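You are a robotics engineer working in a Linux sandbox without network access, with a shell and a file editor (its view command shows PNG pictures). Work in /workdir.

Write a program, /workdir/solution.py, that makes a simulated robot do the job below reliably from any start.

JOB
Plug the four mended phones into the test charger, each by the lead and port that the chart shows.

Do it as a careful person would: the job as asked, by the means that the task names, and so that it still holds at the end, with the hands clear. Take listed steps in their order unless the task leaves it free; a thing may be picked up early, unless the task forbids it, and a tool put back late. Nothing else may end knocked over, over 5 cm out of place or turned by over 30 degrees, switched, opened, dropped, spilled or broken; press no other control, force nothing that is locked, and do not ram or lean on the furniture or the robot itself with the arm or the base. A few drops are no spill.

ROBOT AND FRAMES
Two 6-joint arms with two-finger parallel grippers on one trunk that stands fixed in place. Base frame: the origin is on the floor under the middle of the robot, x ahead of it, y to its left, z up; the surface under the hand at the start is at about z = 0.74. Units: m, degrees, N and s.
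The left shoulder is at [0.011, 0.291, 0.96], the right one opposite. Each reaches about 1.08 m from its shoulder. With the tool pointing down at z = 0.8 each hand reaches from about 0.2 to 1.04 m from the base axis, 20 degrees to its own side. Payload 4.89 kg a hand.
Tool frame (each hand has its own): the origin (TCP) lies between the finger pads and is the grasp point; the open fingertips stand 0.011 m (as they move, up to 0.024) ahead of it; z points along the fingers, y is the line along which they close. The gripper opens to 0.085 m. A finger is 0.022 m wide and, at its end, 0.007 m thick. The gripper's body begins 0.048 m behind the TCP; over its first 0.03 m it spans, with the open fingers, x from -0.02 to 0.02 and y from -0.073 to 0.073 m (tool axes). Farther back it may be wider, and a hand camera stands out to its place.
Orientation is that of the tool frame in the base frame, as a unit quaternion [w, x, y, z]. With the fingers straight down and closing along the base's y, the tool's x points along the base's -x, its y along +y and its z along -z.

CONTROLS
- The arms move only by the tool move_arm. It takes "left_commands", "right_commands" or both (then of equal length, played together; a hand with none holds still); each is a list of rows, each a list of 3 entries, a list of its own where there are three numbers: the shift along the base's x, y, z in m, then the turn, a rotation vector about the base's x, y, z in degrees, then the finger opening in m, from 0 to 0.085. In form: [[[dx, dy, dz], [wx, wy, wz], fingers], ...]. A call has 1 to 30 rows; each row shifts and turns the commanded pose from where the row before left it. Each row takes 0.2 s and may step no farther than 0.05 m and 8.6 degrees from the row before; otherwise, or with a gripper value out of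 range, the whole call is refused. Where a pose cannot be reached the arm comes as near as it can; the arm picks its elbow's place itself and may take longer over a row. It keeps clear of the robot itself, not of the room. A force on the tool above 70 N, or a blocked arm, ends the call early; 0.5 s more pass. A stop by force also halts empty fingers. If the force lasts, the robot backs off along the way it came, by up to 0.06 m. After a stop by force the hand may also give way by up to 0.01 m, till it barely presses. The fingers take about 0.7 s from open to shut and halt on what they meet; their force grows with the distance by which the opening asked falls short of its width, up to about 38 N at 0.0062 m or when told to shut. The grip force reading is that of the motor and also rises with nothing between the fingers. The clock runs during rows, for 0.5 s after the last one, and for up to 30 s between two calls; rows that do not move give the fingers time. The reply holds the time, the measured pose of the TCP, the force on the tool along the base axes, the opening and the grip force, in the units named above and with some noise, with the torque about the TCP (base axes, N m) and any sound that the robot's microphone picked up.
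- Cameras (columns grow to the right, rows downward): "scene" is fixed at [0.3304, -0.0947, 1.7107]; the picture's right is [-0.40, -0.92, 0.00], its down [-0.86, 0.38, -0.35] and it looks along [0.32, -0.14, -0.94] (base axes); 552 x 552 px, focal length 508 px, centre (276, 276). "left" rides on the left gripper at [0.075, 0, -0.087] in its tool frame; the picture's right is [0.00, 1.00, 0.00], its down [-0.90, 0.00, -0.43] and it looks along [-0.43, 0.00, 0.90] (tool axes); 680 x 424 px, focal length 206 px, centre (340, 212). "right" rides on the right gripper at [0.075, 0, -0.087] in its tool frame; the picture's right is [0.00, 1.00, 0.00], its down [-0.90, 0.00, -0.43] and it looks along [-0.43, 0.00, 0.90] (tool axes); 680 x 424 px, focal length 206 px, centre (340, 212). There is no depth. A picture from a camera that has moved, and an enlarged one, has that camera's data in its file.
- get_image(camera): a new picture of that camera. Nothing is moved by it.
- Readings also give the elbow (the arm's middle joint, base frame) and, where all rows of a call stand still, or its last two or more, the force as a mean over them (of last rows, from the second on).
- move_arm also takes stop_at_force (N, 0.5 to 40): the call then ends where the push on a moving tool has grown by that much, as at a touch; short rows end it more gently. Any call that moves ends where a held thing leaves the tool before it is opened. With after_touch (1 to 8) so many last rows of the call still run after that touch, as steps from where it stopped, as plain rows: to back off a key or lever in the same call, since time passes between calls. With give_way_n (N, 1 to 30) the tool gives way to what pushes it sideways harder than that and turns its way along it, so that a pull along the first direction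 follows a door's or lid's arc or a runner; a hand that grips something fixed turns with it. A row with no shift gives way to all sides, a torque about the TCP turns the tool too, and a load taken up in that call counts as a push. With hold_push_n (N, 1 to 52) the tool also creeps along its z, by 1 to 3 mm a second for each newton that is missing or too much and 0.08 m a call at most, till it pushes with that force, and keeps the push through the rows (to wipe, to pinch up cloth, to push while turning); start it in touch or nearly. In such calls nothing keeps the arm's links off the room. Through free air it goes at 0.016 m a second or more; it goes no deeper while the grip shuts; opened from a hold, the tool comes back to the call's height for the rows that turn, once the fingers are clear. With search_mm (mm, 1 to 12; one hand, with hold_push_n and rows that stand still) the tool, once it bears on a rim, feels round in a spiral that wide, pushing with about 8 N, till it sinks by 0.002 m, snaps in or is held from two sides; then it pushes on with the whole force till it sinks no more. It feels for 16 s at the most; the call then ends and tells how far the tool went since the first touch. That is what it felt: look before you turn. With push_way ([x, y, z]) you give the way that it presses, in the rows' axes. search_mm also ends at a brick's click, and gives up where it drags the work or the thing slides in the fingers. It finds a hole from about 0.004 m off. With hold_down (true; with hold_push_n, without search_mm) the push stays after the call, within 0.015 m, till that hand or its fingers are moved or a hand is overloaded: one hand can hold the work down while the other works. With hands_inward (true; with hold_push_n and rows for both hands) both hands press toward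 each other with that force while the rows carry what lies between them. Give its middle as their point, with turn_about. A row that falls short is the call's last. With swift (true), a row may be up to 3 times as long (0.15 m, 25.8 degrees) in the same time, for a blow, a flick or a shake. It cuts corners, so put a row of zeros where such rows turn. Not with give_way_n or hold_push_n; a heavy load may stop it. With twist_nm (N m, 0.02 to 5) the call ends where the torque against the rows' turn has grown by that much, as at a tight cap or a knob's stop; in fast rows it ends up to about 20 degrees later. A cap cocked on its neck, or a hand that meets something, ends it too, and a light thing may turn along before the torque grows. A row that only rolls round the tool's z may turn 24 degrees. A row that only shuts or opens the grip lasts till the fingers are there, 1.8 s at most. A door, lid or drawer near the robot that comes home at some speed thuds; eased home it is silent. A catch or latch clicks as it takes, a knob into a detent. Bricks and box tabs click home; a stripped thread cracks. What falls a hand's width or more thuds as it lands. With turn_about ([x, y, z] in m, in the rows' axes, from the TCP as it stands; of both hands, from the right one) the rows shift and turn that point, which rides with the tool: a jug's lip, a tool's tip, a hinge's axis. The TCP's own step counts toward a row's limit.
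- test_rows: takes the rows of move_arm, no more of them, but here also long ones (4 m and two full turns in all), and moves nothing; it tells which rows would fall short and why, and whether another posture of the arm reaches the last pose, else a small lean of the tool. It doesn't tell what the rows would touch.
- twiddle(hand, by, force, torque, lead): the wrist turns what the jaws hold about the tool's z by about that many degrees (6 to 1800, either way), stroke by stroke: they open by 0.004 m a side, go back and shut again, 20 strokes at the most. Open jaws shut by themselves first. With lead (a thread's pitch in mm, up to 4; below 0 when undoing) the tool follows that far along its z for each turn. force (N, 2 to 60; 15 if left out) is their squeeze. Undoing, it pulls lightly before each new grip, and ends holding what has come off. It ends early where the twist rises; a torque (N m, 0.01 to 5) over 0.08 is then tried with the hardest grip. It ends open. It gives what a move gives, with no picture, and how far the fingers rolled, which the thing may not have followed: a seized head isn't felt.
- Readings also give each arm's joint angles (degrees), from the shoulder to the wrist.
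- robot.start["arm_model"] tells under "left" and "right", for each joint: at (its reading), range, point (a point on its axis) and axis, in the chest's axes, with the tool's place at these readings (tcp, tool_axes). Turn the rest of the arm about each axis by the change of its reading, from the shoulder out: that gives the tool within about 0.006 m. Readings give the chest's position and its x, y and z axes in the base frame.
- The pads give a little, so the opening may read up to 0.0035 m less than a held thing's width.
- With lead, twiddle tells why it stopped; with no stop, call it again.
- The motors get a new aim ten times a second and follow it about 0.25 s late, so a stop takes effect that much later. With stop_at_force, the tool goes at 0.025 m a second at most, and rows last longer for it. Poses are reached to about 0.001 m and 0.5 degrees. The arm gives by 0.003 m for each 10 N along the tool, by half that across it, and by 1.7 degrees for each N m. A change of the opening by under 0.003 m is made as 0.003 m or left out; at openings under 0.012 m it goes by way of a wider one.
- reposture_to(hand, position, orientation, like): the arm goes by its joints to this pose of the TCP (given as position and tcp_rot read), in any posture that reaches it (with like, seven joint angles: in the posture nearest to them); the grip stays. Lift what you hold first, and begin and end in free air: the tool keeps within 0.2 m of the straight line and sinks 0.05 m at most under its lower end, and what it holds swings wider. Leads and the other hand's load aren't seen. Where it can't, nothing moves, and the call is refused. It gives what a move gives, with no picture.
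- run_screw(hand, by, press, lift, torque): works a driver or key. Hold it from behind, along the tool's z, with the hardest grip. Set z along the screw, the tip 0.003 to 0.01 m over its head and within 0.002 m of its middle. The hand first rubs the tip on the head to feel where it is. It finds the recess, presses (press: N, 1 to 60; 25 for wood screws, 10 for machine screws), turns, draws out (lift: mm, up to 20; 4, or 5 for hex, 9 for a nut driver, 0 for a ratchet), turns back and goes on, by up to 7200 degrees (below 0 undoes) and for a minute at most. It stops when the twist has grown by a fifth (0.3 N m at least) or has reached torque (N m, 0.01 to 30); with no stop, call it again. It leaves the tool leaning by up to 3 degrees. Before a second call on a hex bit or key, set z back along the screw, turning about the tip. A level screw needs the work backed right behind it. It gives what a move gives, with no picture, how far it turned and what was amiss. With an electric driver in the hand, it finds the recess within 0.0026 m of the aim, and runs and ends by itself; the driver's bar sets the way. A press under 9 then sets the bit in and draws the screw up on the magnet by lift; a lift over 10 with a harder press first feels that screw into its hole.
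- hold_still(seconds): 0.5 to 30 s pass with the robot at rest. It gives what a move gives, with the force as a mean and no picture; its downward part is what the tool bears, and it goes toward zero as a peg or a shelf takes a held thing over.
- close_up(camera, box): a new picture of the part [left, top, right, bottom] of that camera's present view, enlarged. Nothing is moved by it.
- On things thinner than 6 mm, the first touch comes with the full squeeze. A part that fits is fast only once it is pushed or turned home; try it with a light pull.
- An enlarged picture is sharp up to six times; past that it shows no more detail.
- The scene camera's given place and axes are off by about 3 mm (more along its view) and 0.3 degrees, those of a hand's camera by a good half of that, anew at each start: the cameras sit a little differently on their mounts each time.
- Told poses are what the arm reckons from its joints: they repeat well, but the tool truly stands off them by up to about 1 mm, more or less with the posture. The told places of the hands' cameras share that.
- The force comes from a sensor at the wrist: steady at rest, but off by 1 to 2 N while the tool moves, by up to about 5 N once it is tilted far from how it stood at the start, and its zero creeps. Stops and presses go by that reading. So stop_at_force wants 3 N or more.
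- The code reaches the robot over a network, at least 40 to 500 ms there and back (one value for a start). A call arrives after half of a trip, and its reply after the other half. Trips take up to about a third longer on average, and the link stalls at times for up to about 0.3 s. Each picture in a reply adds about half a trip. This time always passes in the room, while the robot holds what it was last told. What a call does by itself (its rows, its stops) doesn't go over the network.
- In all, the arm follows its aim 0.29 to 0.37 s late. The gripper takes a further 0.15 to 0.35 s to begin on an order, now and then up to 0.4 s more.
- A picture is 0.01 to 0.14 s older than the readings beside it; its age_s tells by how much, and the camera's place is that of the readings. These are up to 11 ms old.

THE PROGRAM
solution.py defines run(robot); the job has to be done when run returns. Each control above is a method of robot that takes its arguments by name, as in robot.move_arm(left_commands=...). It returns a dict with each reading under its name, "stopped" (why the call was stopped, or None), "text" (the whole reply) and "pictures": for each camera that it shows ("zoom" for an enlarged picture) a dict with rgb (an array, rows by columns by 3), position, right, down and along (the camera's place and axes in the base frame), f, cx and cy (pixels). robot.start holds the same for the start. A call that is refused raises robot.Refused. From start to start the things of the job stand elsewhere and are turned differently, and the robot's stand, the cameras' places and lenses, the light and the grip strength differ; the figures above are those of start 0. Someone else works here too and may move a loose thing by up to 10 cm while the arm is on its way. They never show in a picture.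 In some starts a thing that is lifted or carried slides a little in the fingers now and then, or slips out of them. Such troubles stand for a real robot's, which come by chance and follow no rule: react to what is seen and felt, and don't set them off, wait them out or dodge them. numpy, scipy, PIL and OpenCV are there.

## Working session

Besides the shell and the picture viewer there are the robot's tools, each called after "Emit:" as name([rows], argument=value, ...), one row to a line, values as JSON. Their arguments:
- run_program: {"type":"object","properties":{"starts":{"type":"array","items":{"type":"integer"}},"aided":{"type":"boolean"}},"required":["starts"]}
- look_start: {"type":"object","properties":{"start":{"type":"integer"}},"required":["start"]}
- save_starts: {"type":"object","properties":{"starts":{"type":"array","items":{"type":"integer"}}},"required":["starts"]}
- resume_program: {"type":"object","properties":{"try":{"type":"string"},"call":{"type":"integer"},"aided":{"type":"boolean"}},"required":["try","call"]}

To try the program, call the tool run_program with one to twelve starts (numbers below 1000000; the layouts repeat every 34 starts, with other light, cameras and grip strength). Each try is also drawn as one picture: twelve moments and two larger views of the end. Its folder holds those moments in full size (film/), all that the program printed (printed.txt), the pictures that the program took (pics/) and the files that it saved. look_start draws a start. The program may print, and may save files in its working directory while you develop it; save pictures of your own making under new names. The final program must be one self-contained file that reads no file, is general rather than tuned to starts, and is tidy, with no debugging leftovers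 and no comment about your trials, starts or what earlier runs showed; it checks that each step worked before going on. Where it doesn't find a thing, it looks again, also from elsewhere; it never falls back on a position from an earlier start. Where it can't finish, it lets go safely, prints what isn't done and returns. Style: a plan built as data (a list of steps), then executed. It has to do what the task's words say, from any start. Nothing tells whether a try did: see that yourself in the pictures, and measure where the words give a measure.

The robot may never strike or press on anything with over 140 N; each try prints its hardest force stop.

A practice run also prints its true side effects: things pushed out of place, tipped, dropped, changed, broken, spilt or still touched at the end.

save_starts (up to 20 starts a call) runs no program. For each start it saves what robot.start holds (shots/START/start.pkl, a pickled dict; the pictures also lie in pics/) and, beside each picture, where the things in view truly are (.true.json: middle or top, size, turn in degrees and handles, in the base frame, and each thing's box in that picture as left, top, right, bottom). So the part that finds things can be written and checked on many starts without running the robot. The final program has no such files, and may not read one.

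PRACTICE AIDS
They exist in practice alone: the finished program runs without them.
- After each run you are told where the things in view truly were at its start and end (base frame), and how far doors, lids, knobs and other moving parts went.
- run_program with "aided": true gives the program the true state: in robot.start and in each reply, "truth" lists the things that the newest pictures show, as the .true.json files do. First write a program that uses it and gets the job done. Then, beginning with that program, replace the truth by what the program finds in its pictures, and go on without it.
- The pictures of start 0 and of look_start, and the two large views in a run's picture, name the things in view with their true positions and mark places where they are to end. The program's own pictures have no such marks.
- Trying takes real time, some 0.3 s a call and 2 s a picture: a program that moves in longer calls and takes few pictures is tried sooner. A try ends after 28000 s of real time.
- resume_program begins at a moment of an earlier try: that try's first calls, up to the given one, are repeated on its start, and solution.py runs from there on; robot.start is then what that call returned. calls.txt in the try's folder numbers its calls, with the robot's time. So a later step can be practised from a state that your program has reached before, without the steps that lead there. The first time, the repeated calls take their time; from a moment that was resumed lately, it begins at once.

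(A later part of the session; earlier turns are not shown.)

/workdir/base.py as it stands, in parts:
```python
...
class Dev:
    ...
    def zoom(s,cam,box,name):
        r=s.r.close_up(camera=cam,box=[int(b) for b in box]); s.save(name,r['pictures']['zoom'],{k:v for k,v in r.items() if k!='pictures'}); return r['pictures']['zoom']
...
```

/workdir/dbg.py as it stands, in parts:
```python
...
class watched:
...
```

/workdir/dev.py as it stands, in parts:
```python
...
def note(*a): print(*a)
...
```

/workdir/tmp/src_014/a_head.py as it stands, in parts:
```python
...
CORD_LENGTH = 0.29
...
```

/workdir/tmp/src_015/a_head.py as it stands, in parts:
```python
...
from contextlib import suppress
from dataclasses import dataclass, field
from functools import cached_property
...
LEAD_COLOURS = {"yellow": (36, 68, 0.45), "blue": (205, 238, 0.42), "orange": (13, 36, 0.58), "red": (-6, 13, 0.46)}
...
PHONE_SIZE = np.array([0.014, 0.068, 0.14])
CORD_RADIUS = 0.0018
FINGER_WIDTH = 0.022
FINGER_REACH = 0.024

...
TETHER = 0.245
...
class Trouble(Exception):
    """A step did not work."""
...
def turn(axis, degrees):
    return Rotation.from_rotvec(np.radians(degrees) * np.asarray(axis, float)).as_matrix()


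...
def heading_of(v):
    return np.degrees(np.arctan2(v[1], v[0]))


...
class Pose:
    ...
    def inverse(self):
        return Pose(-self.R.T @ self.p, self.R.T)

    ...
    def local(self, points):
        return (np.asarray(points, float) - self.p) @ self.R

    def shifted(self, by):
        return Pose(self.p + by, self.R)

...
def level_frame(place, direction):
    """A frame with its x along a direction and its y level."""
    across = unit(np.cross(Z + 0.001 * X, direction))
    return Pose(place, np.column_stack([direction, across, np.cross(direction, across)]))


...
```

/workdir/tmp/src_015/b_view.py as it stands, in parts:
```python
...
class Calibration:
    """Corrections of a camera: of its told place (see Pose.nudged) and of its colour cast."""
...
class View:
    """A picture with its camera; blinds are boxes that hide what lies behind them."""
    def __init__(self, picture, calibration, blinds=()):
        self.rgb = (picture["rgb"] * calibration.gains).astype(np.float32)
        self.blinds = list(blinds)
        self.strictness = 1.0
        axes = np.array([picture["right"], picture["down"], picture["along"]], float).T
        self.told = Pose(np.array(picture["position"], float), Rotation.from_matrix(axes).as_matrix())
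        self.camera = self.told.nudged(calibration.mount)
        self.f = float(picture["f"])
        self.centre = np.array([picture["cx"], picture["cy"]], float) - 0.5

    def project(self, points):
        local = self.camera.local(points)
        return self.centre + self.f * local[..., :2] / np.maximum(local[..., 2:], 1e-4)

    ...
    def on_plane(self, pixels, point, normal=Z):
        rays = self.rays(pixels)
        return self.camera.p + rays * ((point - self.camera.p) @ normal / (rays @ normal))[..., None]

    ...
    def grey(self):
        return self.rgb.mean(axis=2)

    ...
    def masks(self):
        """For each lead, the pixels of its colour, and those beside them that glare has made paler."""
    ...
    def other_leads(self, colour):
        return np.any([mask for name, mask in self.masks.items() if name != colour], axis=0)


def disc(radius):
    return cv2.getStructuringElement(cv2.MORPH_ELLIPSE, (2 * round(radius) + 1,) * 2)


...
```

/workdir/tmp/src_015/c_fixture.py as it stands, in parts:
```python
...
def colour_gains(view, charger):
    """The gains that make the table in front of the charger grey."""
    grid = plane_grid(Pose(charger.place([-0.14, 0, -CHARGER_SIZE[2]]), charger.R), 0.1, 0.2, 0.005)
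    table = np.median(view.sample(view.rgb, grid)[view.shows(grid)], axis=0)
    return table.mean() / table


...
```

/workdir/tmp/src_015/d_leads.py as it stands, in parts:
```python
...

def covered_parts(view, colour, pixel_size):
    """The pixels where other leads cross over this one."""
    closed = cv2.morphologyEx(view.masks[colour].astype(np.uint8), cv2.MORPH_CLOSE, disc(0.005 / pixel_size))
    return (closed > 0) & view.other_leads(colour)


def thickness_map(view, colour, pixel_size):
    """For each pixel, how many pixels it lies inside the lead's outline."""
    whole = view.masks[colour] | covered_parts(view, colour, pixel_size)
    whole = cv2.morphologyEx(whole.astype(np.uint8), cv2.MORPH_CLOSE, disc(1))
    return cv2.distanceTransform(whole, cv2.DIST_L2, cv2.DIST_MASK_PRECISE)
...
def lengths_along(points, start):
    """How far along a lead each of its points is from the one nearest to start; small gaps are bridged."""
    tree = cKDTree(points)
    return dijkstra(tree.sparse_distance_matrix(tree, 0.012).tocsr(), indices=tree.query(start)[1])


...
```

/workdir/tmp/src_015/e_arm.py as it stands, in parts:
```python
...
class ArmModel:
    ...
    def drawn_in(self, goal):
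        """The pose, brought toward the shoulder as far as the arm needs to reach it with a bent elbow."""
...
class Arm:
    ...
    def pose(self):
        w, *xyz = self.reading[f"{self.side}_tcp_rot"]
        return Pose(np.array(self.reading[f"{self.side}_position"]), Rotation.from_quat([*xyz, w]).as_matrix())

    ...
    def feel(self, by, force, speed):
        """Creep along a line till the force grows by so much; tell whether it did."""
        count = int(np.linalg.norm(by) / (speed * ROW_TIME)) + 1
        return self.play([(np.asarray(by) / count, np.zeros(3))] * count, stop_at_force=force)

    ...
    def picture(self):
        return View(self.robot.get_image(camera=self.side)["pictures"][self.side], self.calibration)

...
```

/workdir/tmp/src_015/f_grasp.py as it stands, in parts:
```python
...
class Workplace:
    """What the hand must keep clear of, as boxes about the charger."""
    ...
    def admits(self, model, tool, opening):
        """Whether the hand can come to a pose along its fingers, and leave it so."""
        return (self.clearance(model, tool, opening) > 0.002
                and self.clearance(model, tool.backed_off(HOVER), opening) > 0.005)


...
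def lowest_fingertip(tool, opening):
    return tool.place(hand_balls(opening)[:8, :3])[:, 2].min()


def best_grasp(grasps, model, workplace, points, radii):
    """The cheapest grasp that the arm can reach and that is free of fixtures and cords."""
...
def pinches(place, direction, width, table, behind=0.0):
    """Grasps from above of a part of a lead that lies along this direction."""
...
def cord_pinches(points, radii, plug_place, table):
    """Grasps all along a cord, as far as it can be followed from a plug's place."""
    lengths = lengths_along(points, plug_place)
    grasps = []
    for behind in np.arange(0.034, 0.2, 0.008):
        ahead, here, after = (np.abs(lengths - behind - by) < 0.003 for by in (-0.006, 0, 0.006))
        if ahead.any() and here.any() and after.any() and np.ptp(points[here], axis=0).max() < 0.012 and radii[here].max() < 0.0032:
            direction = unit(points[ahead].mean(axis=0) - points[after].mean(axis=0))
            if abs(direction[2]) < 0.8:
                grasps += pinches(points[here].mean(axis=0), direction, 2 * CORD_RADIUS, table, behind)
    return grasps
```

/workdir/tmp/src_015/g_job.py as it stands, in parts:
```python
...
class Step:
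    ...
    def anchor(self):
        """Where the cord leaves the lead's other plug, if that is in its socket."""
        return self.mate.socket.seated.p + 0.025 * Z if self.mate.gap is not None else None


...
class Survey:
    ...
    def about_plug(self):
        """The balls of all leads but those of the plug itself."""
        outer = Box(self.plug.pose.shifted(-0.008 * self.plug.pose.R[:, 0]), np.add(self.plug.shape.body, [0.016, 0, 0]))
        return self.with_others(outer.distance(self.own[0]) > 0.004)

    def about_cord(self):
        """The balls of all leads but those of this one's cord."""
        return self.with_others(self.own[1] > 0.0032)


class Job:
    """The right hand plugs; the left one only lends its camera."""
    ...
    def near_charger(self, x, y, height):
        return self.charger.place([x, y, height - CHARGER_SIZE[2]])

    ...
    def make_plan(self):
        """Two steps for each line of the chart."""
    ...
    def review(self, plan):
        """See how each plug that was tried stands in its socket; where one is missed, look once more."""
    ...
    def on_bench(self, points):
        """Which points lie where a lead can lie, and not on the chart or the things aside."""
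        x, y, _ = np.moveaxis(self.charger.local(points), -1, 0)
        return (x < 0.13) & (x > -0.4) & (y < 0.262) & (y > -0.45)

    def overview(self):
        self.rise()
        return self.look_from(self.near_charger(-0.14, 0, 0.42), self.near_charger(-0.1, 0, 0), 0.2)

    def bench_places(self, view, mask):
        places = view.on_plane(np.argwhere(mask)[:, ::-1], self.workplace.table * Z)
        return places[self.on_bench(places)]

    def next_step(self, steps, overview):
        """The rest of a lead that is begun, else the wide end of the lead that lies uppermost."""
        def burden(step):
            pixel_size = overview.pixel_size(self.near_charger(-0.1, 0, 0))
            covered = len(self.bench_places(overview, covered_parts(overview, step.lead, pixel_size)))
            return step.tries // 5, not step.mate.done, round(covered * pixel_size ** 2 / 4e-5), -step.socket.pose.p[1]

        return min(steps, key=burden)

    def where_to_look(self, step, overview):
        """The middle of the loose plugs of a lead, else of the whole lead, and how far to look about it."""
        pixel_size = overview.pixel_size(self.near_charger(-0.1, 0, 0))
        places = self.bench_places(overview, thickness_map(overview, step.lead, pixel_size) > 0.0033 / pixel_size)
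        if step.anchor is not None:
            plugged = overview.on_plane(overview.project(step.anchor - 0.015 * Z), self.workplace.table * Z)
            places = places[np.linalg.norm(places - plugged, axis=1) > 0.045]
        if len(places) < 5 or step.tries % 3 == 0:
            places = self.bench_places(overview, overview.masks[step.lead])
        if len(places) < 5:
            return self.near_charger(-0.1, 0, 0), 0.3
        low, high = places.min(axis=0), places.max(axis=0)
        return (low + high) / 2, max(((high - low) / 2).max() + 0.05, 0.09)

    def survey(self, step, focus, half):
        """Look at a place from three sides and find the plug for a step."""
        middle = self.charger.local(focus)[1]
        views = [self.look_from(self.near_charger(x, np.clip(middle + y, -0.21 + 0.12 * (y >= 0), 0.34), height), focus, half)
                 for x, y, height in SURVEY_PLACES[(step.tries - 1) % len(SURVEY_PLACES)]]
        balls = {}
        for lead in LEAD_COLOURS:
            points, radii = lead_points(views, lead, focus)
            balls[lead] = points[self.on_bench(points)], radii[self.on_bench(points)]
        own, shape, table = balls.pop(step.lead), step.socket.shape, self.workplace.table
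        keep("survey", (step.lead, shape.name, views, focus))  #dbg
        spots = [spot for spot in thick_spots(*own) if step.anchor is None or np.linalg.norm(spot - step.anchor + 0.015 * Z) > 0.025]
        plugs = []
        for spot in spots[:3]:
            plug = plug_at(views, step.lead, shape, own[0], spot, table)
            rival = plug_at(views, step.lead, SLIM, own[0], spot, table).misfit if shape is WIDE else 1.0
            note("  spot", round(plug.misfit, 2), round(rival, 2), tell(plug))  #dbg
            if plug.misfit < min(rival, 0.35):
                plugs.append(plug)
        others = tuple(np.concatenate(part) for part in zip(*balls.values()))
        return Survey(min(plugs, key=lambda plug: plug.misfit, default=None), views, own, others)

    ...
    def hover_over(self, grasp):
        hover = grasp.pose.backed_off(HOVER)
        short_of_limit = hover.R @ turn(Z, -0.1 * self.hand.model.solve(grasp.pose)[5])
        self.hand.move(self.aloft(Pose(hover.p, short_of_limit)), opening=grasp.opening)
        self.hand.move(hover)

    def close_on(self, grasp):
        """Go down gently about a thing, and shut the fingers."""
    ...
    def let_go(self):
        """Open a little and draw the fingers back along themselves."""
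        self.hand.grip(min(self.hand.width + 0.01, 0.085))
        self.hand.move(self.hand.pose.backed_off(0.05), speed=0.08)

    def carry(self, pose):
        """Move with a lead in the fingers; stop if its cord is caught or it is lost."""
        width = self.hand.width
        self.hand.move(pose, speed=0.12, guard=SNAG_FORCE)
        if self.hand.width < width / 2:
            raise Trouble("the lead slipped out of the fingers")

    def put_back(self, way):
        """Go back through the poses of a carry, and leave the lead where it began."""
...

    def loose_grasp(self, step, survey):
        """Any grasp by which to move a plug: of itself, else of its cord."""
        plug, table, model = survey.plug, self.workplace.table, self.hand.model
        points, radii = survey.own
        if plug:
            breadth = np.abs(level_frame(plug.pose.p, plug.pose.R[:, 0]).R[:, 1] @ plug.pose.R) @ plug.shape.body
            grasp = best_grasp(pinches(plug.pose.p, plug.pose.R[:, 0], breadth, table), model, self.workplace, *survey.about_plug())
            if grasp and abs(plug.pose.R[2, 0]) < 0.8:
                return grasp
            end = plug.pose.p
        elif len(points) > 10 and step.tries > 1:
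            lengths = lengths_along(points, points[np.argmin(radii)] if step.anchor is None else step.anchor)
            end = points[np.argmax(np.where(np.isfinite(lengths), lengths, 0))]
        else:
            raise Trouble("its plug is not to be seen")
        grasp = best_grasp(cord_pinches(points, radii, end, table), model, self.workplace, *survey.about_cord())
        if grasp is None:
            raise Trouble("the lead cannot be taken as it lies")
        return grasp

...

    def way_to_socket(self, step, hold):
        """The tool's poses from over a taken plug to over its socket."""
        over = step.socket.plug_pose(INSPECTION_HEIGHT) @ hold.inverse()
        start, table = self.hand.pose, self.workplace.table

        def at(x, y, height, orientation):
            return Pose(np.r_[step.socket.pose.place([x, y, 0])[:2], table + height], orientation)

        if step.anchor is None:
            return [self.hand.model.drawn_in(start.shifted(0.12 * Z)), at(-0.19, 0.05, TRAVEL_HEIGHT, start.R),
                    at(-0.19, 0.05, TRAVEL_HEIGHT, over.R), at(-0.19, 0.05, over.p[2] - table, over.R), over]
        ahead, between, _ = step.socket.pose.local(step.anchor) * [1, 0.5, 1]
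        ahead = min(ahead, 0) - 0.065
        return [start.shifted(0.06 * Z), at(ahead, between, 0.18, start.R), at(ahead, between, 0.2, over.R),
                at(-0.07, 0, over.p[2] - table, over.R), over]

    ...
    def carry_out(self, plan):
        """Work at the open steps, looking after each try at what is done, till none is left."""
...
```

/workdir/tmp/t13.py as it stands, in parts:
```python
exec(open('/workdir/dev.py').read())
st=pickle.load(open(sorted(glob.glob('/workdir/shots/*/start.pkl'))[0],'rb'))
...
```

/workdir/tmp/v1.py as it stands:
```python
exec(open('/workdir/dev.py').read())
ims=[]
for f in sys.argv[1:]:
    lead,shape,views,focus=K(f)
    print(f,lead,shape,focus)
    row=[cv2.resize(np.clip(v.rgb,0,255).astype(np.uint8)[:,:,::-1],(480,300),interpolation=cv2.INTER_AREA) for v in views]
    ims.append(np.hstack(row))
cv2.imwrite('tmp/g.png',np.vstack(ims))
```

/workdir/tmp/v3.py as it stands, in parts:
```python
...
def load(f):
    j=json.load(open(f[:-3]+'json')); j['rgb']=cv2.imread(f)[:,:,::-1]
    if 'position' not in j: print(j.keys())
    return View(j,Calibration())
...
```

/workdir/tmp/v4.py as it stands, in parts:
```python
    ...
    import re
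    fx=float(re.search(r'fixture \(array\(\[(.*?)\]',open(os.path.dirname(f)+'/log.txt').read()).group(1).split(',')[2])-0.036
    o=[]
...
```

View /workdir/tmp/g.png

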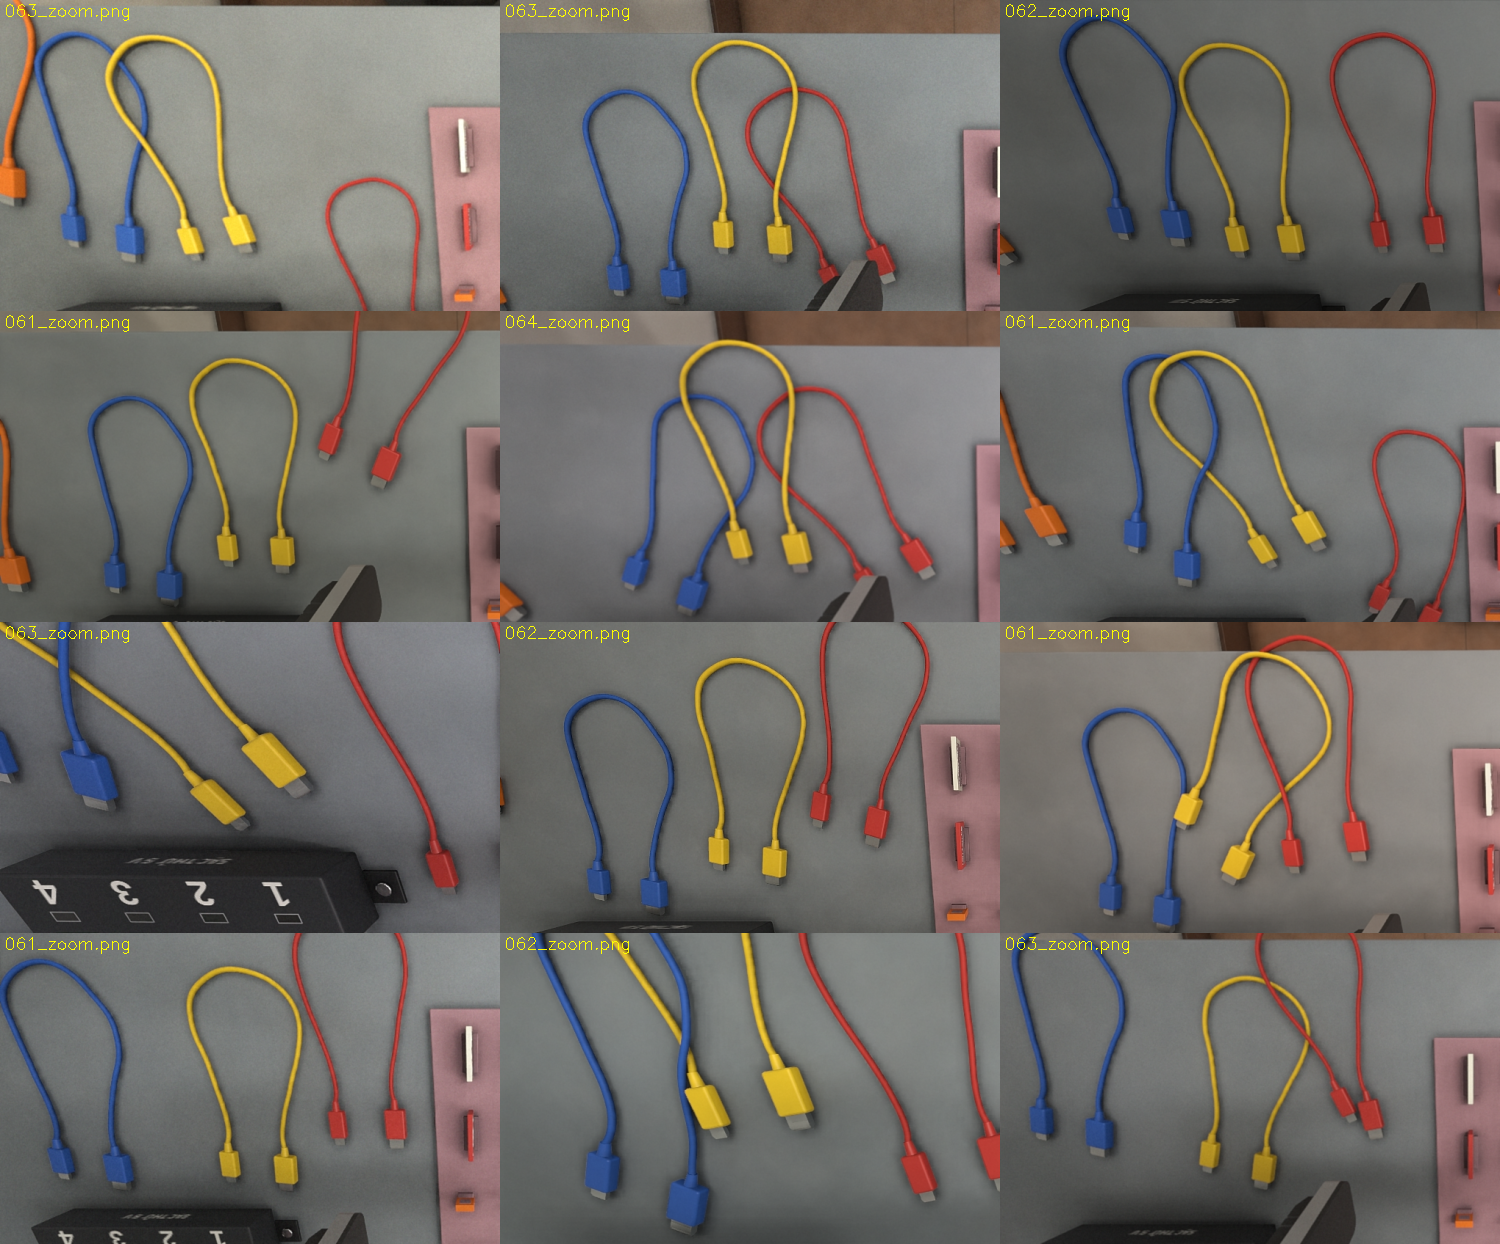

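```bash
cd /workdir && python3 - <<'EOF'
import re
def sub(f,a,b):
    s=open(f).read(); assert s.count(a)==1,(f,a,s.count(a)); open(f,'w').write(s.replace(a,b))
D='src/d_leads.py'; G='src/g_job.py'; F='src/f_grasp.py'; A='src/a_head.py'
sub(D,'''def covered_parts(view, colour, pixel_size):
    """The pixels where other leads cross over this one."""
    closed = cv2.morphologyEx(view.masks[colour].astype(np.uint8), cv2.MORPH_CLOSE, disc(0.005 / pixel_size))
    return (closed > 0) & view.other_leads(colour)


def thickness_map(view, colour, pixel_size):
    """For each pixel, how many pixels it lies inside the lead's outline."""
    whole = view.masks[colour] | covered_parts(view, colour, pixel_size)
''','''def crossings(own, others, pixel_size):
    """In how many places the pixels of other leads cut those of one lead in two."""
    labels, _ = ndimage.label(own, np.ones((3, 3)))
    own = own & (np.bincount(labels.ravel()) * pixel_size ** 2 > 1.5e-5)[labels]
    bridges = cv2.dilate(others.astype(np.uint8), disc(2)) & cv2.dilate(own.astype(np.uint8), disc(0.005 / pixel_size))
    pieces, joined = (ndimage.label(mask, np.ones((3, 3)))[0][own] for mask in (own, own | (bridges > 0)))
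    return len(set(pieces)) - len(set(joined))


def thickness_map(view, colour, pixel_size):
    """For each pixel, how many pixels it lies inside the lead's outline, also where another lead covers it."""
    closed = cv2.morphologyEx(view.masks[colour].astype(np.uint8), cv2.MORPH_CLOSE, disc(0.005 / pixel_size))
    whole = view.masks[colour] | (closed > 0) & view.other_leads(colour)
''')
sub(G,'''        def burden(step):
            pixel_size = overview.pixel_size(self.near_charger(-0.1, 0, 0))
            covered = len(self.bench_places(overview, covered_parts(overview, step.lead, pixel_size)))
            return step.tries // 5, not step.mate.done, round(covered * pixel_size ** 2 / 4e-5), -step.socket.pose.p[1]
''','''        pixel_size = overview.pixel_size(self.near_charger(-0.1, 0, 0))
        pixels = np.indices(overview.grey.shape)[::-1].transpose(1, 2, 0)
        bench = self.on_bench(overview.on_plane(pixels, self.workplace.table * Z))

        def burden(step):
            covered = crossings(overview.masks[step.lead] & bench, overview.other_leads(step.lead), pixel_size)
            note("  covered", step.lead, covered)  #dbg
            return step.tries // 5, not step.mate.done, covered, -step.socket.pose.p[1]
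''')
EOF
cat > tmp/t14.py <<'EOF'
exec(open('/workdir/dev.py').read())
import re
ims=[]
for s in (0,1,2,4,6,7,8,9,10,11,12,31):
    d=f'runs/015_start{s}'
    c=np.array(eval(re.search(r'fixture \(array\((\[.*?\])\)',open(d+'/log.txt').read()).group(1)))
    j=Job.__new__(Job); j.charger=Pose(c,np.eye(3))
    for f in sorted(glob.glob(d+'/pics/*zoom.json')):
        p=json.load(open(f))
        if np.linalg.norm(np.array(p['position'])-j.near_charger(-0.14,0,0.42))<0.01: break
    p['rgb']=cv2.imread(f[:-4]+'png')[:,:,::-1]
    v=View(p,Calibration()); v=View(p,Calibration(gains=colour_gains(v,j.charger)))
    ps=v.pixel_size(j.near_charger(-0.1,0,0)); pixels=np.indices(v.grey.shape)[::-1].transpose(1,2,0)
    bench=j.on_bench(v.on_plane(pixels,0.74*Z))
    t=' '.join(f'{l[0]}{crossings(v.masks[l]&bench,v.other_leads(l),ps)}' for l in LEAD_COLOURS)
    im=cv2.resize(np.ascontiguousarray(p['rgb'][:,:,::-1]),(500,312),interpolation=cv2.INTER_AREA); cv2.putText(im,f'{s}: {t}',(5,300),0,0.7,(0,255,0),2); ims.append(im)
cv2.imwrite('tmp/g.png',np.vstack([np.hstack(ims[i:i+3]) for i in range(0,12,3)]))
EOF
timeout 300 python3 tmp/t14.py
```

```text
(no output)
```

View /workdir/tmp/g.png

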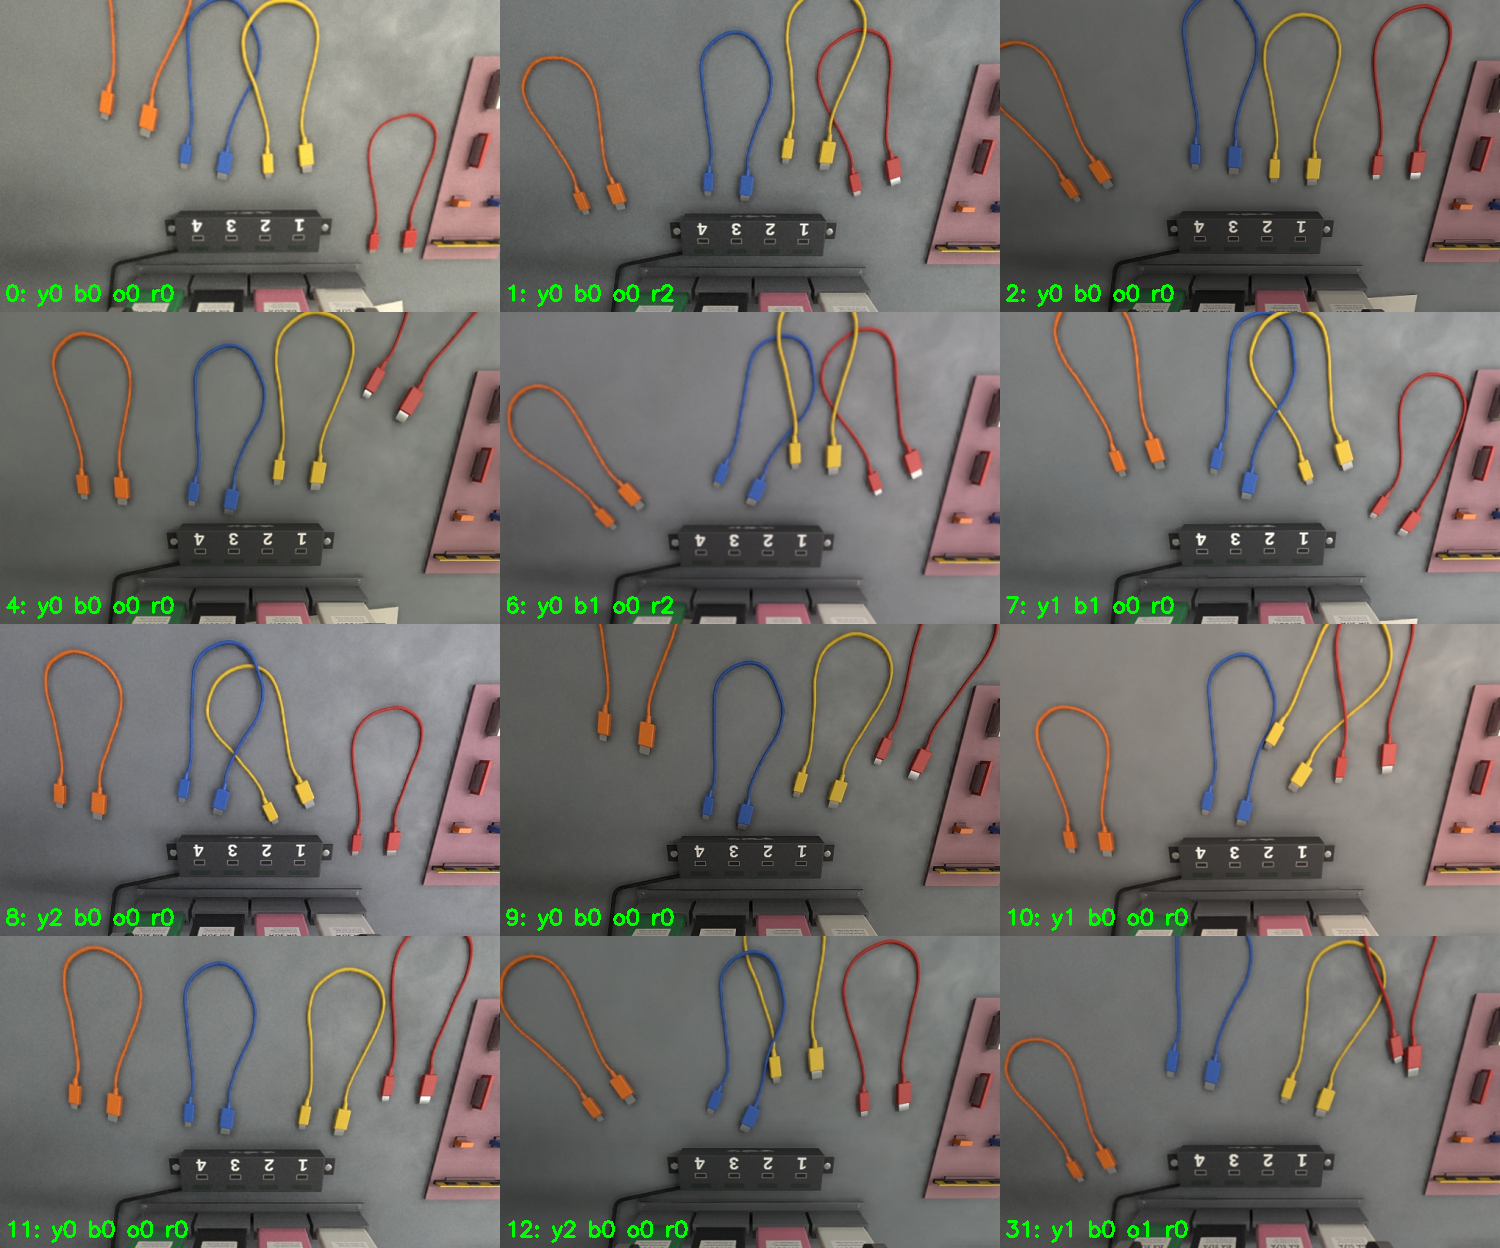

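```bash
cd /workdir && python3 - <<'EOF'
def sub(f,a,b):
    s=open(f).read(); assert s.count(a)==1,(f,a,s.count(a)); open(f,'w').write(s.replace(a,b))
def between(f,a,b,new):
    s=open(f).read(); i=s.index(a); j=s.index(b,i); open(f,'w').write(s[:i]+new+s[j:])
D='src/d_leads.py'; G='src/g_job.py'; F='src/f_grasp.py'; A='src/a_head.py'
sub(D,"cv2.dilate(own.astype(np.uint8), disc(0.005 / pixel_size))\n    pieces","cv2.dilate(own.astype(np.uint8), disc(0.009 / pixel_size))\n    pieces")
sub(G,"self.near_charger(-0.14, 0, 0.42), self.near_charger(-0.1, 0, 0), 0.2)","self.near_charger(-0.15, 0, 0.42), self.near_charger(-0.12, 0, 0), 0.215)")
sub(A,"CORD_RADIUS = 0.0018\n","CORD_RADIUS = 0.0018\nCORD_LENGTH = 0.29\n")
sub(F,"np.arange(0.034, 0.2, 0.008)","np.arange(0.034, 0.22, 0.008)")
between(G,"    def where_to_look(","    def survey(",'''    def extent(self, places):
        """The middle of some places on the bench, and how far to look about it."""
        if len(places) < 5:
            return self.near_charger(-0.1, 0, 0), 0.3
        low, high = places.min(axis=0), places.max(axis=0)
        return (low + high) / 2, max(((high - low) / 2).max() + 0.05, 0.09)

    def where_to_look(self, step, overview):
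        """The extent of the loose plugs of a lead, else of the whole lead."""
        pixel_size = overview.pixel_size(self.near_charger(-0.1, 0, 0))
        places = self.bench_places(overview, thickness_map(overview, step.lead, pixel_size) > 0.0033 / pixel_size)
        if step.anchor is not None:
            plugged = overview.on_plane(overview.project(step.anchor - 0.015 * Z), self.workplace.table * Z)
            places = places[np.linalg.norm(places - plugged, axis=1) > 0.045]
        if len(places) < 5 or step.tries % 3 == 0:
            places = self.bench_places(overview, overview.masks[step.lead])
        return self.extent(places)

''')
between(G,"    def loose_grasp(","    def way_to_socket(",'''    def plug_pinch(self, survey):
        """A grasp from above of a plug, however it is rolled, or None."""
        plug = survey.plug
        if plug is None or abs(plug.pose.R[2, 0]) > 0.8:
            return None
        breadth = np.abs(level_frame(plug.pose.p, plug.pose.R[:, 0]).R[:, 1] @ plug.pose.R) @ plug.shape.body
        grasps = pinches(plug.pose.p, plug.pose.R[:, 0], breadth, self.workplace.table)
        return best_grasp(grasps, self.hand.model, self.workplace, *survey.about_plug())

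    def cord_pinch(self, step, survey):
        """A grasp of the cord as near to the plug, or to the end where it is hidden, as may be."""
        points, radii = survey.own
        if survey.plug:
            end = survey.plug.pose.p
        elif len(points) > 10 and step.tries > 1:
            lengths = lengths_along(points, points[np.argmin(radii)] if step.anchor is None else step.anchor)
            end = points[np.argmax(np.where(np.isfinite(lengths), lengths, 0))]
        else:
            raise Trouble("its plug is not to be seen")
        grasps = cord_pinches(points, radii, end, self.workplace.table)
        grasp = best_grasp(grasps, self.hand.model, self.workplace, *survey.about_cord())
        if grasp is None:
            raise Trouble("the lead cannot be taken as it lies")
        return grasp

    def lay_places(self, step, survey, tipping):
        """Poses on the bench for a plug, each with a cost.

        A cord that stands in a socket rolls its free plug by as much as it is led aside, so that
        plug is to lie toward the side that takes its roll away.
        """
        if step.anchor is None:
            now = self.charger.local(survey.plug.pose.p)[1] if survey.plug else 0
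            return [(Pose(self.near_charger(x, y, 0), self.charger.R @ turn(Z, heading)), 0.03 * abs(y - now) + abs(heading) / 1e4)
                    for x, y, heading in product((-0.07, -0.1, -0.13), np.arange(-0.24, 0.17, 0.02), (0, -40, 40))]
        foot = Pose(np.r_[step.anchor[:2], self.workplace.table], self.charger.R @ turn(Z, 180))
        best = -0.4 * tipping
        if survey.plug and not tipping:
            best = np.clip(heading_of(foot.local(survey.plug.pose.p)), -10, 30) + np.clip(survey.plug.roll, -25, 25)
        places = [(foot @ Pose(np.zeros(3), turn(Z, side)) @ Pose(reach * X, turn(Z, heading)),
                   0.0004 * abs(side - best) + 0.1 * (0.22 - reach) + abs(heading) / 1e4)
                  for side, reach, heading in product(range(-45, 46, 5), (0.22, 0.19, 0.16), (0, -30, -60, 30))]
        return [(place, cost) for place, cost in places if np.linalg.norm(place.p - step.anchor) < TETHER]

    def lay_pose(self, step, survey, overview, grasp, tipping):
        """The tool's pose that lays a plug where the hand has room and other leads are not near."""
        table, opening = self.workplace.table, self.hand.width + 0.01
        taken = [[9, 9, 9], *self.bench_places(overview, overview.other_leads(step.lead))]
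        if step.anchor is None and survey.plug:
            taken += list(survey.own[0][np.linalg.norm(survey.own[0] - survey.plug.pose.p, axis=1) > 0.04])
        tree = cKDTree(np.array(taken)[:, :2])

        def cost(entry):
            place, extra = entry
            return extra - min(tree.query(place.place([[-0.012, 0, 0], [0.008, 0, 0]])[:, :2])[0].min(), 0.024)

        hold = self.hand.pose.inverse() @ grasp.part
        for place, _ in sorted(self.lay_places(step, survey, tipping), key=cost):
            cord = -place.R[:, 0] if step.anchor is None else (step.anchor + 0.06 * Z - place.p) / CORD_LENGTH
            part = Pose(place.p + grasp.behind * cord, place.R @ turn(X, tipping))
            tool = part @ hold.inverse()
            tool = tool.shifted(Z * (part.p[2] + 0.001 - lowest_fingertip(tool, opening)))
            if self.charger.local(part.p)[0] > -0.25 and self.workplace.admits(self.hand.model, tool, opening):
                note("  lay_pose", self.charger.local(part.p).round(3), round(heading_of(part.R[:, 0])), tipping)  #dbg
                return tool
        raise Trouble("there is no room to lay the plug")

    def lifted(self, step, grasp, tool):
        """A pose over this one for moving a lead; a cord that stands in a socket is drawn clear of the others."""
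        if step.anchor is None:
            return tool.shifted(Z * (0.04 if self.charger.local(grasp.pose.p)[0] < -0.05 else 0.1))
        offset = tool.p - step.anchor
        rise = np.sqrt(max((TETHER + 0.02 - grasp.behind) ** 2 - offset[:2] @ offset[:2], 0)) - offset[2]
        return tool.shifted(Z * np.clip(rise, 0.03, 0.17))

    def lay_out(self, step, survey, overview):
        """Move a plug that cannot be taken as it lies to a free place, and tip it over if it is on edge."""
        grasp, way = self.plug_pinch(survey), []
        if grasp is None:
            whole = self.survey(step, *self.extent(self.bench_places(overview, overview.masks[step.lead])))
            survey = replace(whole, plug=survey.plug or whole.plug)
            grasp = self.plug_pinch(survey) or self.cord_pinch(step, survey)
        note("  lay_out", round(grasp.behind, 3), round(grasp.cost, 1))  #dbg
        step.balked = False
        self.hover_over(grasp)
        self.close_on(grasp)
        try:
            if self.hand.width < 0.001:
                raise Trouble("the fingers did not get the lead")
            on_edge = not grasp.behind and self.hand.width < step.socket.shape.body[2] + 0.002
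            tool = self.lay_pose(step, survey, overview, grasp, step.tipping * on_edge)
            step.tipping *= -1 if on_edge else 1
            for pose in (self.lifted(step, grasp, self.hand.pose), self.lifted(step, grasp, tool), tool.shifted(0.012 * Z)):
                way.append(self.hand.pose)
                self.carry(self.hand.model.drawn_in(pose))
            self.hand.feel(-0.012 * Z, 4, 0.015)
        except Trouble:
            self.put_back(way) if way else self.let_go()
            raise
        self.let_go()

''')
sub(A,"from dataclasses import dataclass, field","from dataclasses import dataclass, field, replace")
EOF
cat > tmp/resume.py <<'EOF'

def run(robot):
    import re, os
    name, upto = open('/workdir/tmp/resume_from.txt').read().split() if False else RESUME
    log = LOG
    start = dict(pickle.loads(START)); start.update({k: v for k, v in robot.start.items() if k != 'pictures'})
    first = dict(pickle.loads(START))
    robot = watched(robot); robot.start = first
    job = Job(robot)
    for arm in (job.hand, job.watcher): arm.reading = start; arm.opening = min(arm.width, 0.085)
    array = np.array
    c, yaw, phones, mount = eval(re.search(r"fixture (\(array.*?\]\)\))", log, re.S).group(1))
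    job.charger = Pose(c, turn(Z, yaw)); job.phones = dict(zip(("white", "pink", "black", "green"), phones))
    job.workplace = Workplace(job.charger, phones); job.hand.calibration.mount = mount
    job.hand.calibration.gains = colour_gains(job.overview(), job.charger)
    job.watcher.calibration.gains = colour_gains(job.watcher.picture(), job.charger)
    job.find_fixture = lambda: None
    job.find_chart = lambda: [(1, 'yellow', 'pink'), (2, 'blue', 'white'), (3, 'orange', 'green'), (4, 'red', 'black')]
    plan = job.make_plan()
    vec = lambda t: np.array([float(x) for x in t.split()]) / 1000
    for step in plan:
        s = step.socket
        s.shifts["left"] = sum(vec(t) for t in re.findall(r"\[(.*?)\]", re.search(f"sight left {s.name}(.*)", log).group(1)))
        s.shifts["right"] = sum([vec(t) for t in re.findall(r"\[(.*?)\]", re.search(f"sight right {s.name}(.*)", log).group(1))], np.zeros(3))
        step.tries = 1
    job.review(plan)
    for step in plan: step.tries = int(step.done)
    job.sight_sockets = lambda sockets: None
    job.carry_out([s for s in plan if s.lead in upto.split(',') or s.done])
    note("END", [str(s) for s in plan if not s.done])
EOF
cat > mkresume.py <<'EOF'
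import sys,subprocess,re
name,leads=sys.argv[1:3]; n=int(name.split('start')[1])%34
log=''.join(l for l in open(f'runs/{name}/log.txt').read().split('STEP')[0])
import pickle
st=pickle.load(open(f'shots/{n}/start.pkl','rb'))
import numpy as np
p0={k:dict(v) for k,v in st['pictures'].items()}
import json
for k in p0:
    p0[k].update({a:b for a,b in json.load(open(f'runs/{name}/pics/000_{k}.json')).items()}); p0[k]['rgb']=np.zeros(p0[k]['rgb'].shape,np.uint8)
st['pictures']=p0
import zlib
open('tmp/res_gen.py','w').write(open('tmp/resume.py').read()+f"\nimport zlib\nRESUME={(name,leads)!r}\nLOG={log!r}\nSTART=zlib.decompress({zlib.compress(pickle.dumps(st))!r})\n")
subprocess.run(['python3','build.py','tmp/res_gen.py'])
EOF
cat runs/015_start31/pics/000_right.json; grep -n "STEP the red lead into the black phone 0" runs/015_start31/log.txt; sed -n 452,460p runs/015_start31/calls.txt; python3 mkresume.py 015_start31 red; timeout 550 python3 tmp/t6.py
```

```text
{"position": [0.46, -0.4402, 1.1347], "right": [0.0005, 1.0, 0.0008], "down": [0.9026, -0.0007, 0.4304], "along": [0.4304, 0.0005, -0.9026], "f": 206.0, "cx": 340.0, "cy": 212.0, "age_s": 0.052}162:STEP the red lead into the black phone 0 (1068.3, 67, 457)
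452 1061.5 s move_arm
453 1061.8 s close_up
454 1064.2 s move_arm
455 1064.5 s close_up
456 1068.3 s move_arm
457 1068.6 s close_up
458 1071.8 s move_arm
459 1072.1 s close_up
460 1075.2 s move_arm
1644 lines
[0.726, -0.165, 0.776]
  post [0.1   0.33  0.254] [  2.348   43.1713  65.583  127.622   34.0542 -67.6029]
  post [0.055 0.33  0.254] [  2.8872  37.8207  78.2551 147.9575  38.6089 -51.4984]
   carry 0 -10 (0, -0.25) 0 unreachable rows 2 clear 0.009
[0.826, -0.265, 0.776]
  post [0.0823 0.3393 0.254 ] [  8.2141  63.3076  29.5254 119.3883  36.3249 -58.2054]
  post [0.055 0.33  0.254] [  9.5645  57.8126  42.7937 138.8909  42.454  -43.0857]
[0.826, -0.165, 0.776]
  post [0.1   0.33  0.254] [  2.0767  60.4762  33.1644 112.1279  33.9673 -68.0619]
  post [0.055 0.33  0.254] [  2.5287  51.4721  53.4236 136.3947  38.4206 -51.9878]
[0.726, -0.265, 0.776]
  post [0.1   0.33  0.254] [  9.7497  48.9055  57.4963 134.7864  37.0331 -55.9244]
  post [0.055 0.33  0.254] [ 10.8708  43.3162  70.2039 152.9008  43.2726 -41.59  ]
```

Emit:
resume_program(try="015_start31", call=489, aided=true)

```text
start 31: the program ran to its end; ended at 1774 s after 296 calls; force stops 0; side effects: none; picture: runs/018_start31/film.png
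truly, at the start (base frame, m): yellow lead middle [0.638, -0.065, 0.742]; wide yellow plug middle [0.739, -0.07, 0.744], turned -105.0 degrees; slim yellow plug middle [0.725, -0.117, 0.744], turned -107.0 degrees; blue lead middle [0.604, -0.211, 0.742]; wide blue plug middle [0.706, -0.212, 0.744], turned -105.0 degrees; slim blue plug middle [0.693, -0.261, 0.744], turned -105.0 degrees; orange lead middle [0.731, -0.42, 0.742]; wide orange plug middle [0.817, -0.366, 0.744], turned -72.0 degrees; slim orange plug middle [0.832, -0.413, 0.744], turned -72.0 degrees; red lead middle [0.588, -0.001, 0.743]; wide red plug middle [0.689, 0.033, 0.744], turned -80.0 degrees; slim red plug middle [0.677, 0.009, 0.744], turned -68.0 degrees; minus contact middle [0.656, 0.169, 0.755], turned -90.0 degrees; bridge contact middle [0.656, 0.121, 0.755], turned -90.0 degrees; bridge contact middle [0.722, 0.169, 0.755], turned -90.0 degrees; plus contact middle [0.722, 0.121, 0.755], turned -90.0 degrees
truly, at the end (base frame, m): yellow lead middle [0.876, -0.068, 0.867]; wide yellow plug middle [0.826, -0.099, 0.789], turned 90.0 degrees; slim yellow plug middle [0.903, -0.124, 0.899], turned 90.0 degrees; blue lead middle [0.85, -0.053, 0.854]; wide blue plug middle [0.826, -0.143, 0.788], turned 90.0 degrees; slim blue plug middle [0.903, -0.042, 0.899], turned 90.0 degrees; orange lead middle [0.857, -0.267, 0.849]; wide orange plug middle [0.826, -0.187, 0.789], turned 89.0 degrees; slim orange plug middle [0.903, -0.288, 0.899], turned 91.0 degrees; red lead middle [0.849, -0.195, 0.863]; wide red plug middle [0.826, -0.231, 0.789], turned 91.0 degrees; slim red plug middle [0.903, -0.206, 0.899], turned 89.0 degrees; black phone middle [0.903, -0.206, 0.816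], turned -90.0 degrees; green phone middle [0.903, -0.288, 0.816], turned -90.0 degrees; pink phone middle [0.903, -0.124, 0.816], turned -90.0 degrees; white phone middle [0.903, -0.042, 0.816], turned -90.0 degrees
the fingers did not get the plug by its sides
```

```bash
cd /workdir; cut -c1-150 runs/018_start31/log.txt; cat runs/018_start31/printed.txt
```

```text
review ['the red lead into the black phone']
review ['the red lead into the black phone']
review []
  covered red 0
STEP the red lead into the black phone 0 (1162.8, 3, 17)
  kept 1 survey
  spot 0.13 1.0 slim p[ 0.6255 -0.2442  0.7483] head -174 pitch -8 roll 82 | slim red plug err [ 0.3  0.9 -0.6]
  spot 0.57 1.0 slim p[ 0.8364 -0.2261  0.7795] head 23 pitch -61 roll -87 | wide red plug err [10.1  4.8 -8.9]
  kept 2 survey
  spot 0.13 1.0 slim p[ 0.6254 -0.2443  0.7486] head -174 pitch -8 roll 80 | slim red plug err [ 0.1  0.8 -0.3]
  grasp []
  lay_out 0.0 0.0
  closed 0.0081 [0.3 0.1 0.3]
  lay_pose [-0.217 -0.104 -0.036] 130 -52
review ['the red lead into the black phone']
review ['the red lead into the black phone']
  covered red 0
STEP the red lead into the black phone 1 (1238.3, 7, 51)
  kept 4 survey
  spot 0.12 1.0 slim p[ 0.6221 -0.2432  0.7498] head -174 pitch -18 roll -87 | slim red plug err [-0.2  0.9  0.1]
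  kept 5 survey
  spot 0.1 1.0 slim p[ 0.622  -0.2432  0.7497] head -175 pitch -18 roll -90 | slim red plug err [-0.3  0.9 -0. ]
  spot 0.13 1.0 slim p[ 0.623  -0.2431  0.75  ] head -175 pitch -19 roll -89 | slim red plug err [0.7 1.  0.2]
  grasp []
  lay_out 0.0 0.0
  closed 0.0081 [ 0.5  0.5 -0.4]
  lay_pose [-0.207  0.009 -0.036] 160 52
review ['the red lead into the black phone']
review ['the red lead into the black phone']
  covered red 0
STEP the red lead into the black phone 2 (1315.2, 11, 85)
  kept 7 survey
  spot 0.1 1.0 slim p[ 0.6183 -0.1607  0.7507] head 150 pitch -16 roll -88 | slim red plug err [0.9 1.  0.9]
  kept 8 survey
  spot 0.09 1.0 slim p[ 0.6179 -0.1608  0.7502] head 150 pitch -18 roll -89 | slim red plug err [0.5 0.9 0.4]
  grasp []
  lay_out 0.0 0.2
  closed 0.0081 [ 0.3  0.3 -1.5]
  lay_pose [-0.217 -0.104 -0.036] 130 -52
review ['the red lead into the black phone']
review ['the red lead into the black phone']
  covered red 0
STEP the red lead into the black phone 3 (1392.3, 14, 119)
  kept 10 survey
  spot 0.13 1.0 slim p[ 0.6205 -0.2498  0.7502] head -172 pitch -21 roll -89 | slim red plug err [ 0.2  0.3 -0.5]
  kept 11 survey
  spot 0.13 1.0 slim p[ 0.6206 -0.2498  0.7501] head -172 pitch -20 roll -86 | slim red plug err [ 0.3  0.3 -0.7]
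  grasp []
  lay_out 0.0 0.0
  closed 0.0081 [-0.2  0.2 -0.5]
  lay_pose [-0.207  0.009 -0.036] 160 52
review ['the red lead into the black phone']
review ['the red lead into the black phone']
  covered red 0
STEP the red lead into the black phone 4 (1469.0, 17, 153)
  kept 13 survey
  spot 0.1 1.0 slim p[ 0.6185 -0.1618  0.7513] head 150 pitch -24 roll -87 | slim red plug err [0.1 0.9 0.6]
  kept 14 survey
  spot 0.1 1.0 slim p[ 0.6183 -0.1616  0.751 ] head 150 pitch -24 roll -88 | slim red plug err [-0.1  1.   0.3]
  grasp []
  lay_out 0.0 0.2
  closed 0.0081 [0.4 0.4 0.2]
  lay_pose [-0.217 -0.104 -0.036] 130 -52
review ['the red lead into the black phone']
review ['the red lead into the black phone']
  covered red 0
STEP the red lead into the black phone 5 (1546.2, 20, 187)
  kept 16 survey
  spot 0.1 1.0 slim p[ 0.6464 -0.2487  0.7458] head 176 pitch -0 roll 15 | slim red plug err [ 0.2  0.3 -0.2]
  kept 17 survey
  spot 0.09 1.0 slim p[ 0.6462 -0.2484  0.7457] head 176 pitch -0 roll 12 | slim red plug err [-0.1  0.5 -0.3]
  grasp (np.float64(2.3), 0.025)
  hover 0.08 slim p[ 0.6461 -0.2484  0.7457] head 176 pitch -1 roll 13 | slim red plug err [-0.1  0.5 -0.3]
  closed 0.0148 [ 1.  -0.2 -0.5]
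  TROUBLE the fingers did not get the plug by its sides
review ['the red lead into the black phone']
review ['the red lead into the black phone']
  covered red 0
STEP the red lead into the black phone 6 (1601.1, 25, 219)
  kept 20 survey
  spot 0.1 1.0 slim p[ 0.6457 -0.248   0.746 ] head 176 pitch 0 roll 12 | slim red plug err [ 0.4  0.9 -0. ]
  kept 21 survey
  spot 0.1 1.0 slim p[ 0.6456 -0.2483  0.7457] head 177 pitch 0 roll 14 | slim red plug err [ 0.3  0.6 -0.3]
  grasp []
  lay_out 0.0 0.0
  closed 0.0148 [ 0.6 -0.3 -0.1]
  lay_pose [-0.207 -0.141 -0.036] -160 0
review ['the red lead into the black phone']
review ['the red lead into the black phone']
  covered red 0
STEP the red lead into the black phone 7 (1677.6, 28, 254)
  kept 23 survey
  spot 0.09 1.0 slim p[ 0.6403 -0.2947  0.746 ] head -171 pitch 0 roll 16 | slim red plug err [ 0.   0.5 -0. ]
  kept 24 survey
  spot 0.09 1.0 slim p[ 0.6402 -0.2949  0.7456] head -171 pitch 0 roll 15 | slim red plug err [-0.   0.2 -0.4]
  grasp (np.float64(3.2), 0.025)
  hover 0.08 slim p[ 0.6401 -0.2948  0.7456] head -171 pitch 0 roll 15 | slim red plug err [-0.1  0.3 -0.4]
  closed 0.0133 [ 0.8  0.2 -0. ]
  kept 27 inspect
  tilt [-0.8 -0.8  0. ]
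  inspect [0.06 0.22] [-0.4 -0.2  0.1] [-0.9 -0.  -0. ]  slim red plug err [ 0.2  0.2 -0.1]
  push 20 [ 2.6 -0.4 -0.8] None 0.0133
  push 34 [10.4 -0.5 -0.5] snap 0.0128
review []
END []
the fingers did not get the plug by its sides
```

```bash
cd /workdir && R=runs/018_start31; python3 tmp/v1.py $R/k00{1,4,7}_survey.pkl $R/k01{3,6}_survey.pkl
```

```text
runs/018_start31/k001_survey.pkl red slim [ 0.733  -0.2062  0.7405]
runs/018_start31/k004_survey.pkl red slim [ 0.7282 -0.2086  0.7405]
runs/018_start31/k007_survey.pkl red slim [ 0.7394 -0.2025  0.7405]
runs/018_start31/k013_survey.pkl red slim [ 0.7257 -0.1663  0.7405]
runs/018_start31/k016_survey.pkl red slim [ 0.7541 -0.2041  0.7405]
```

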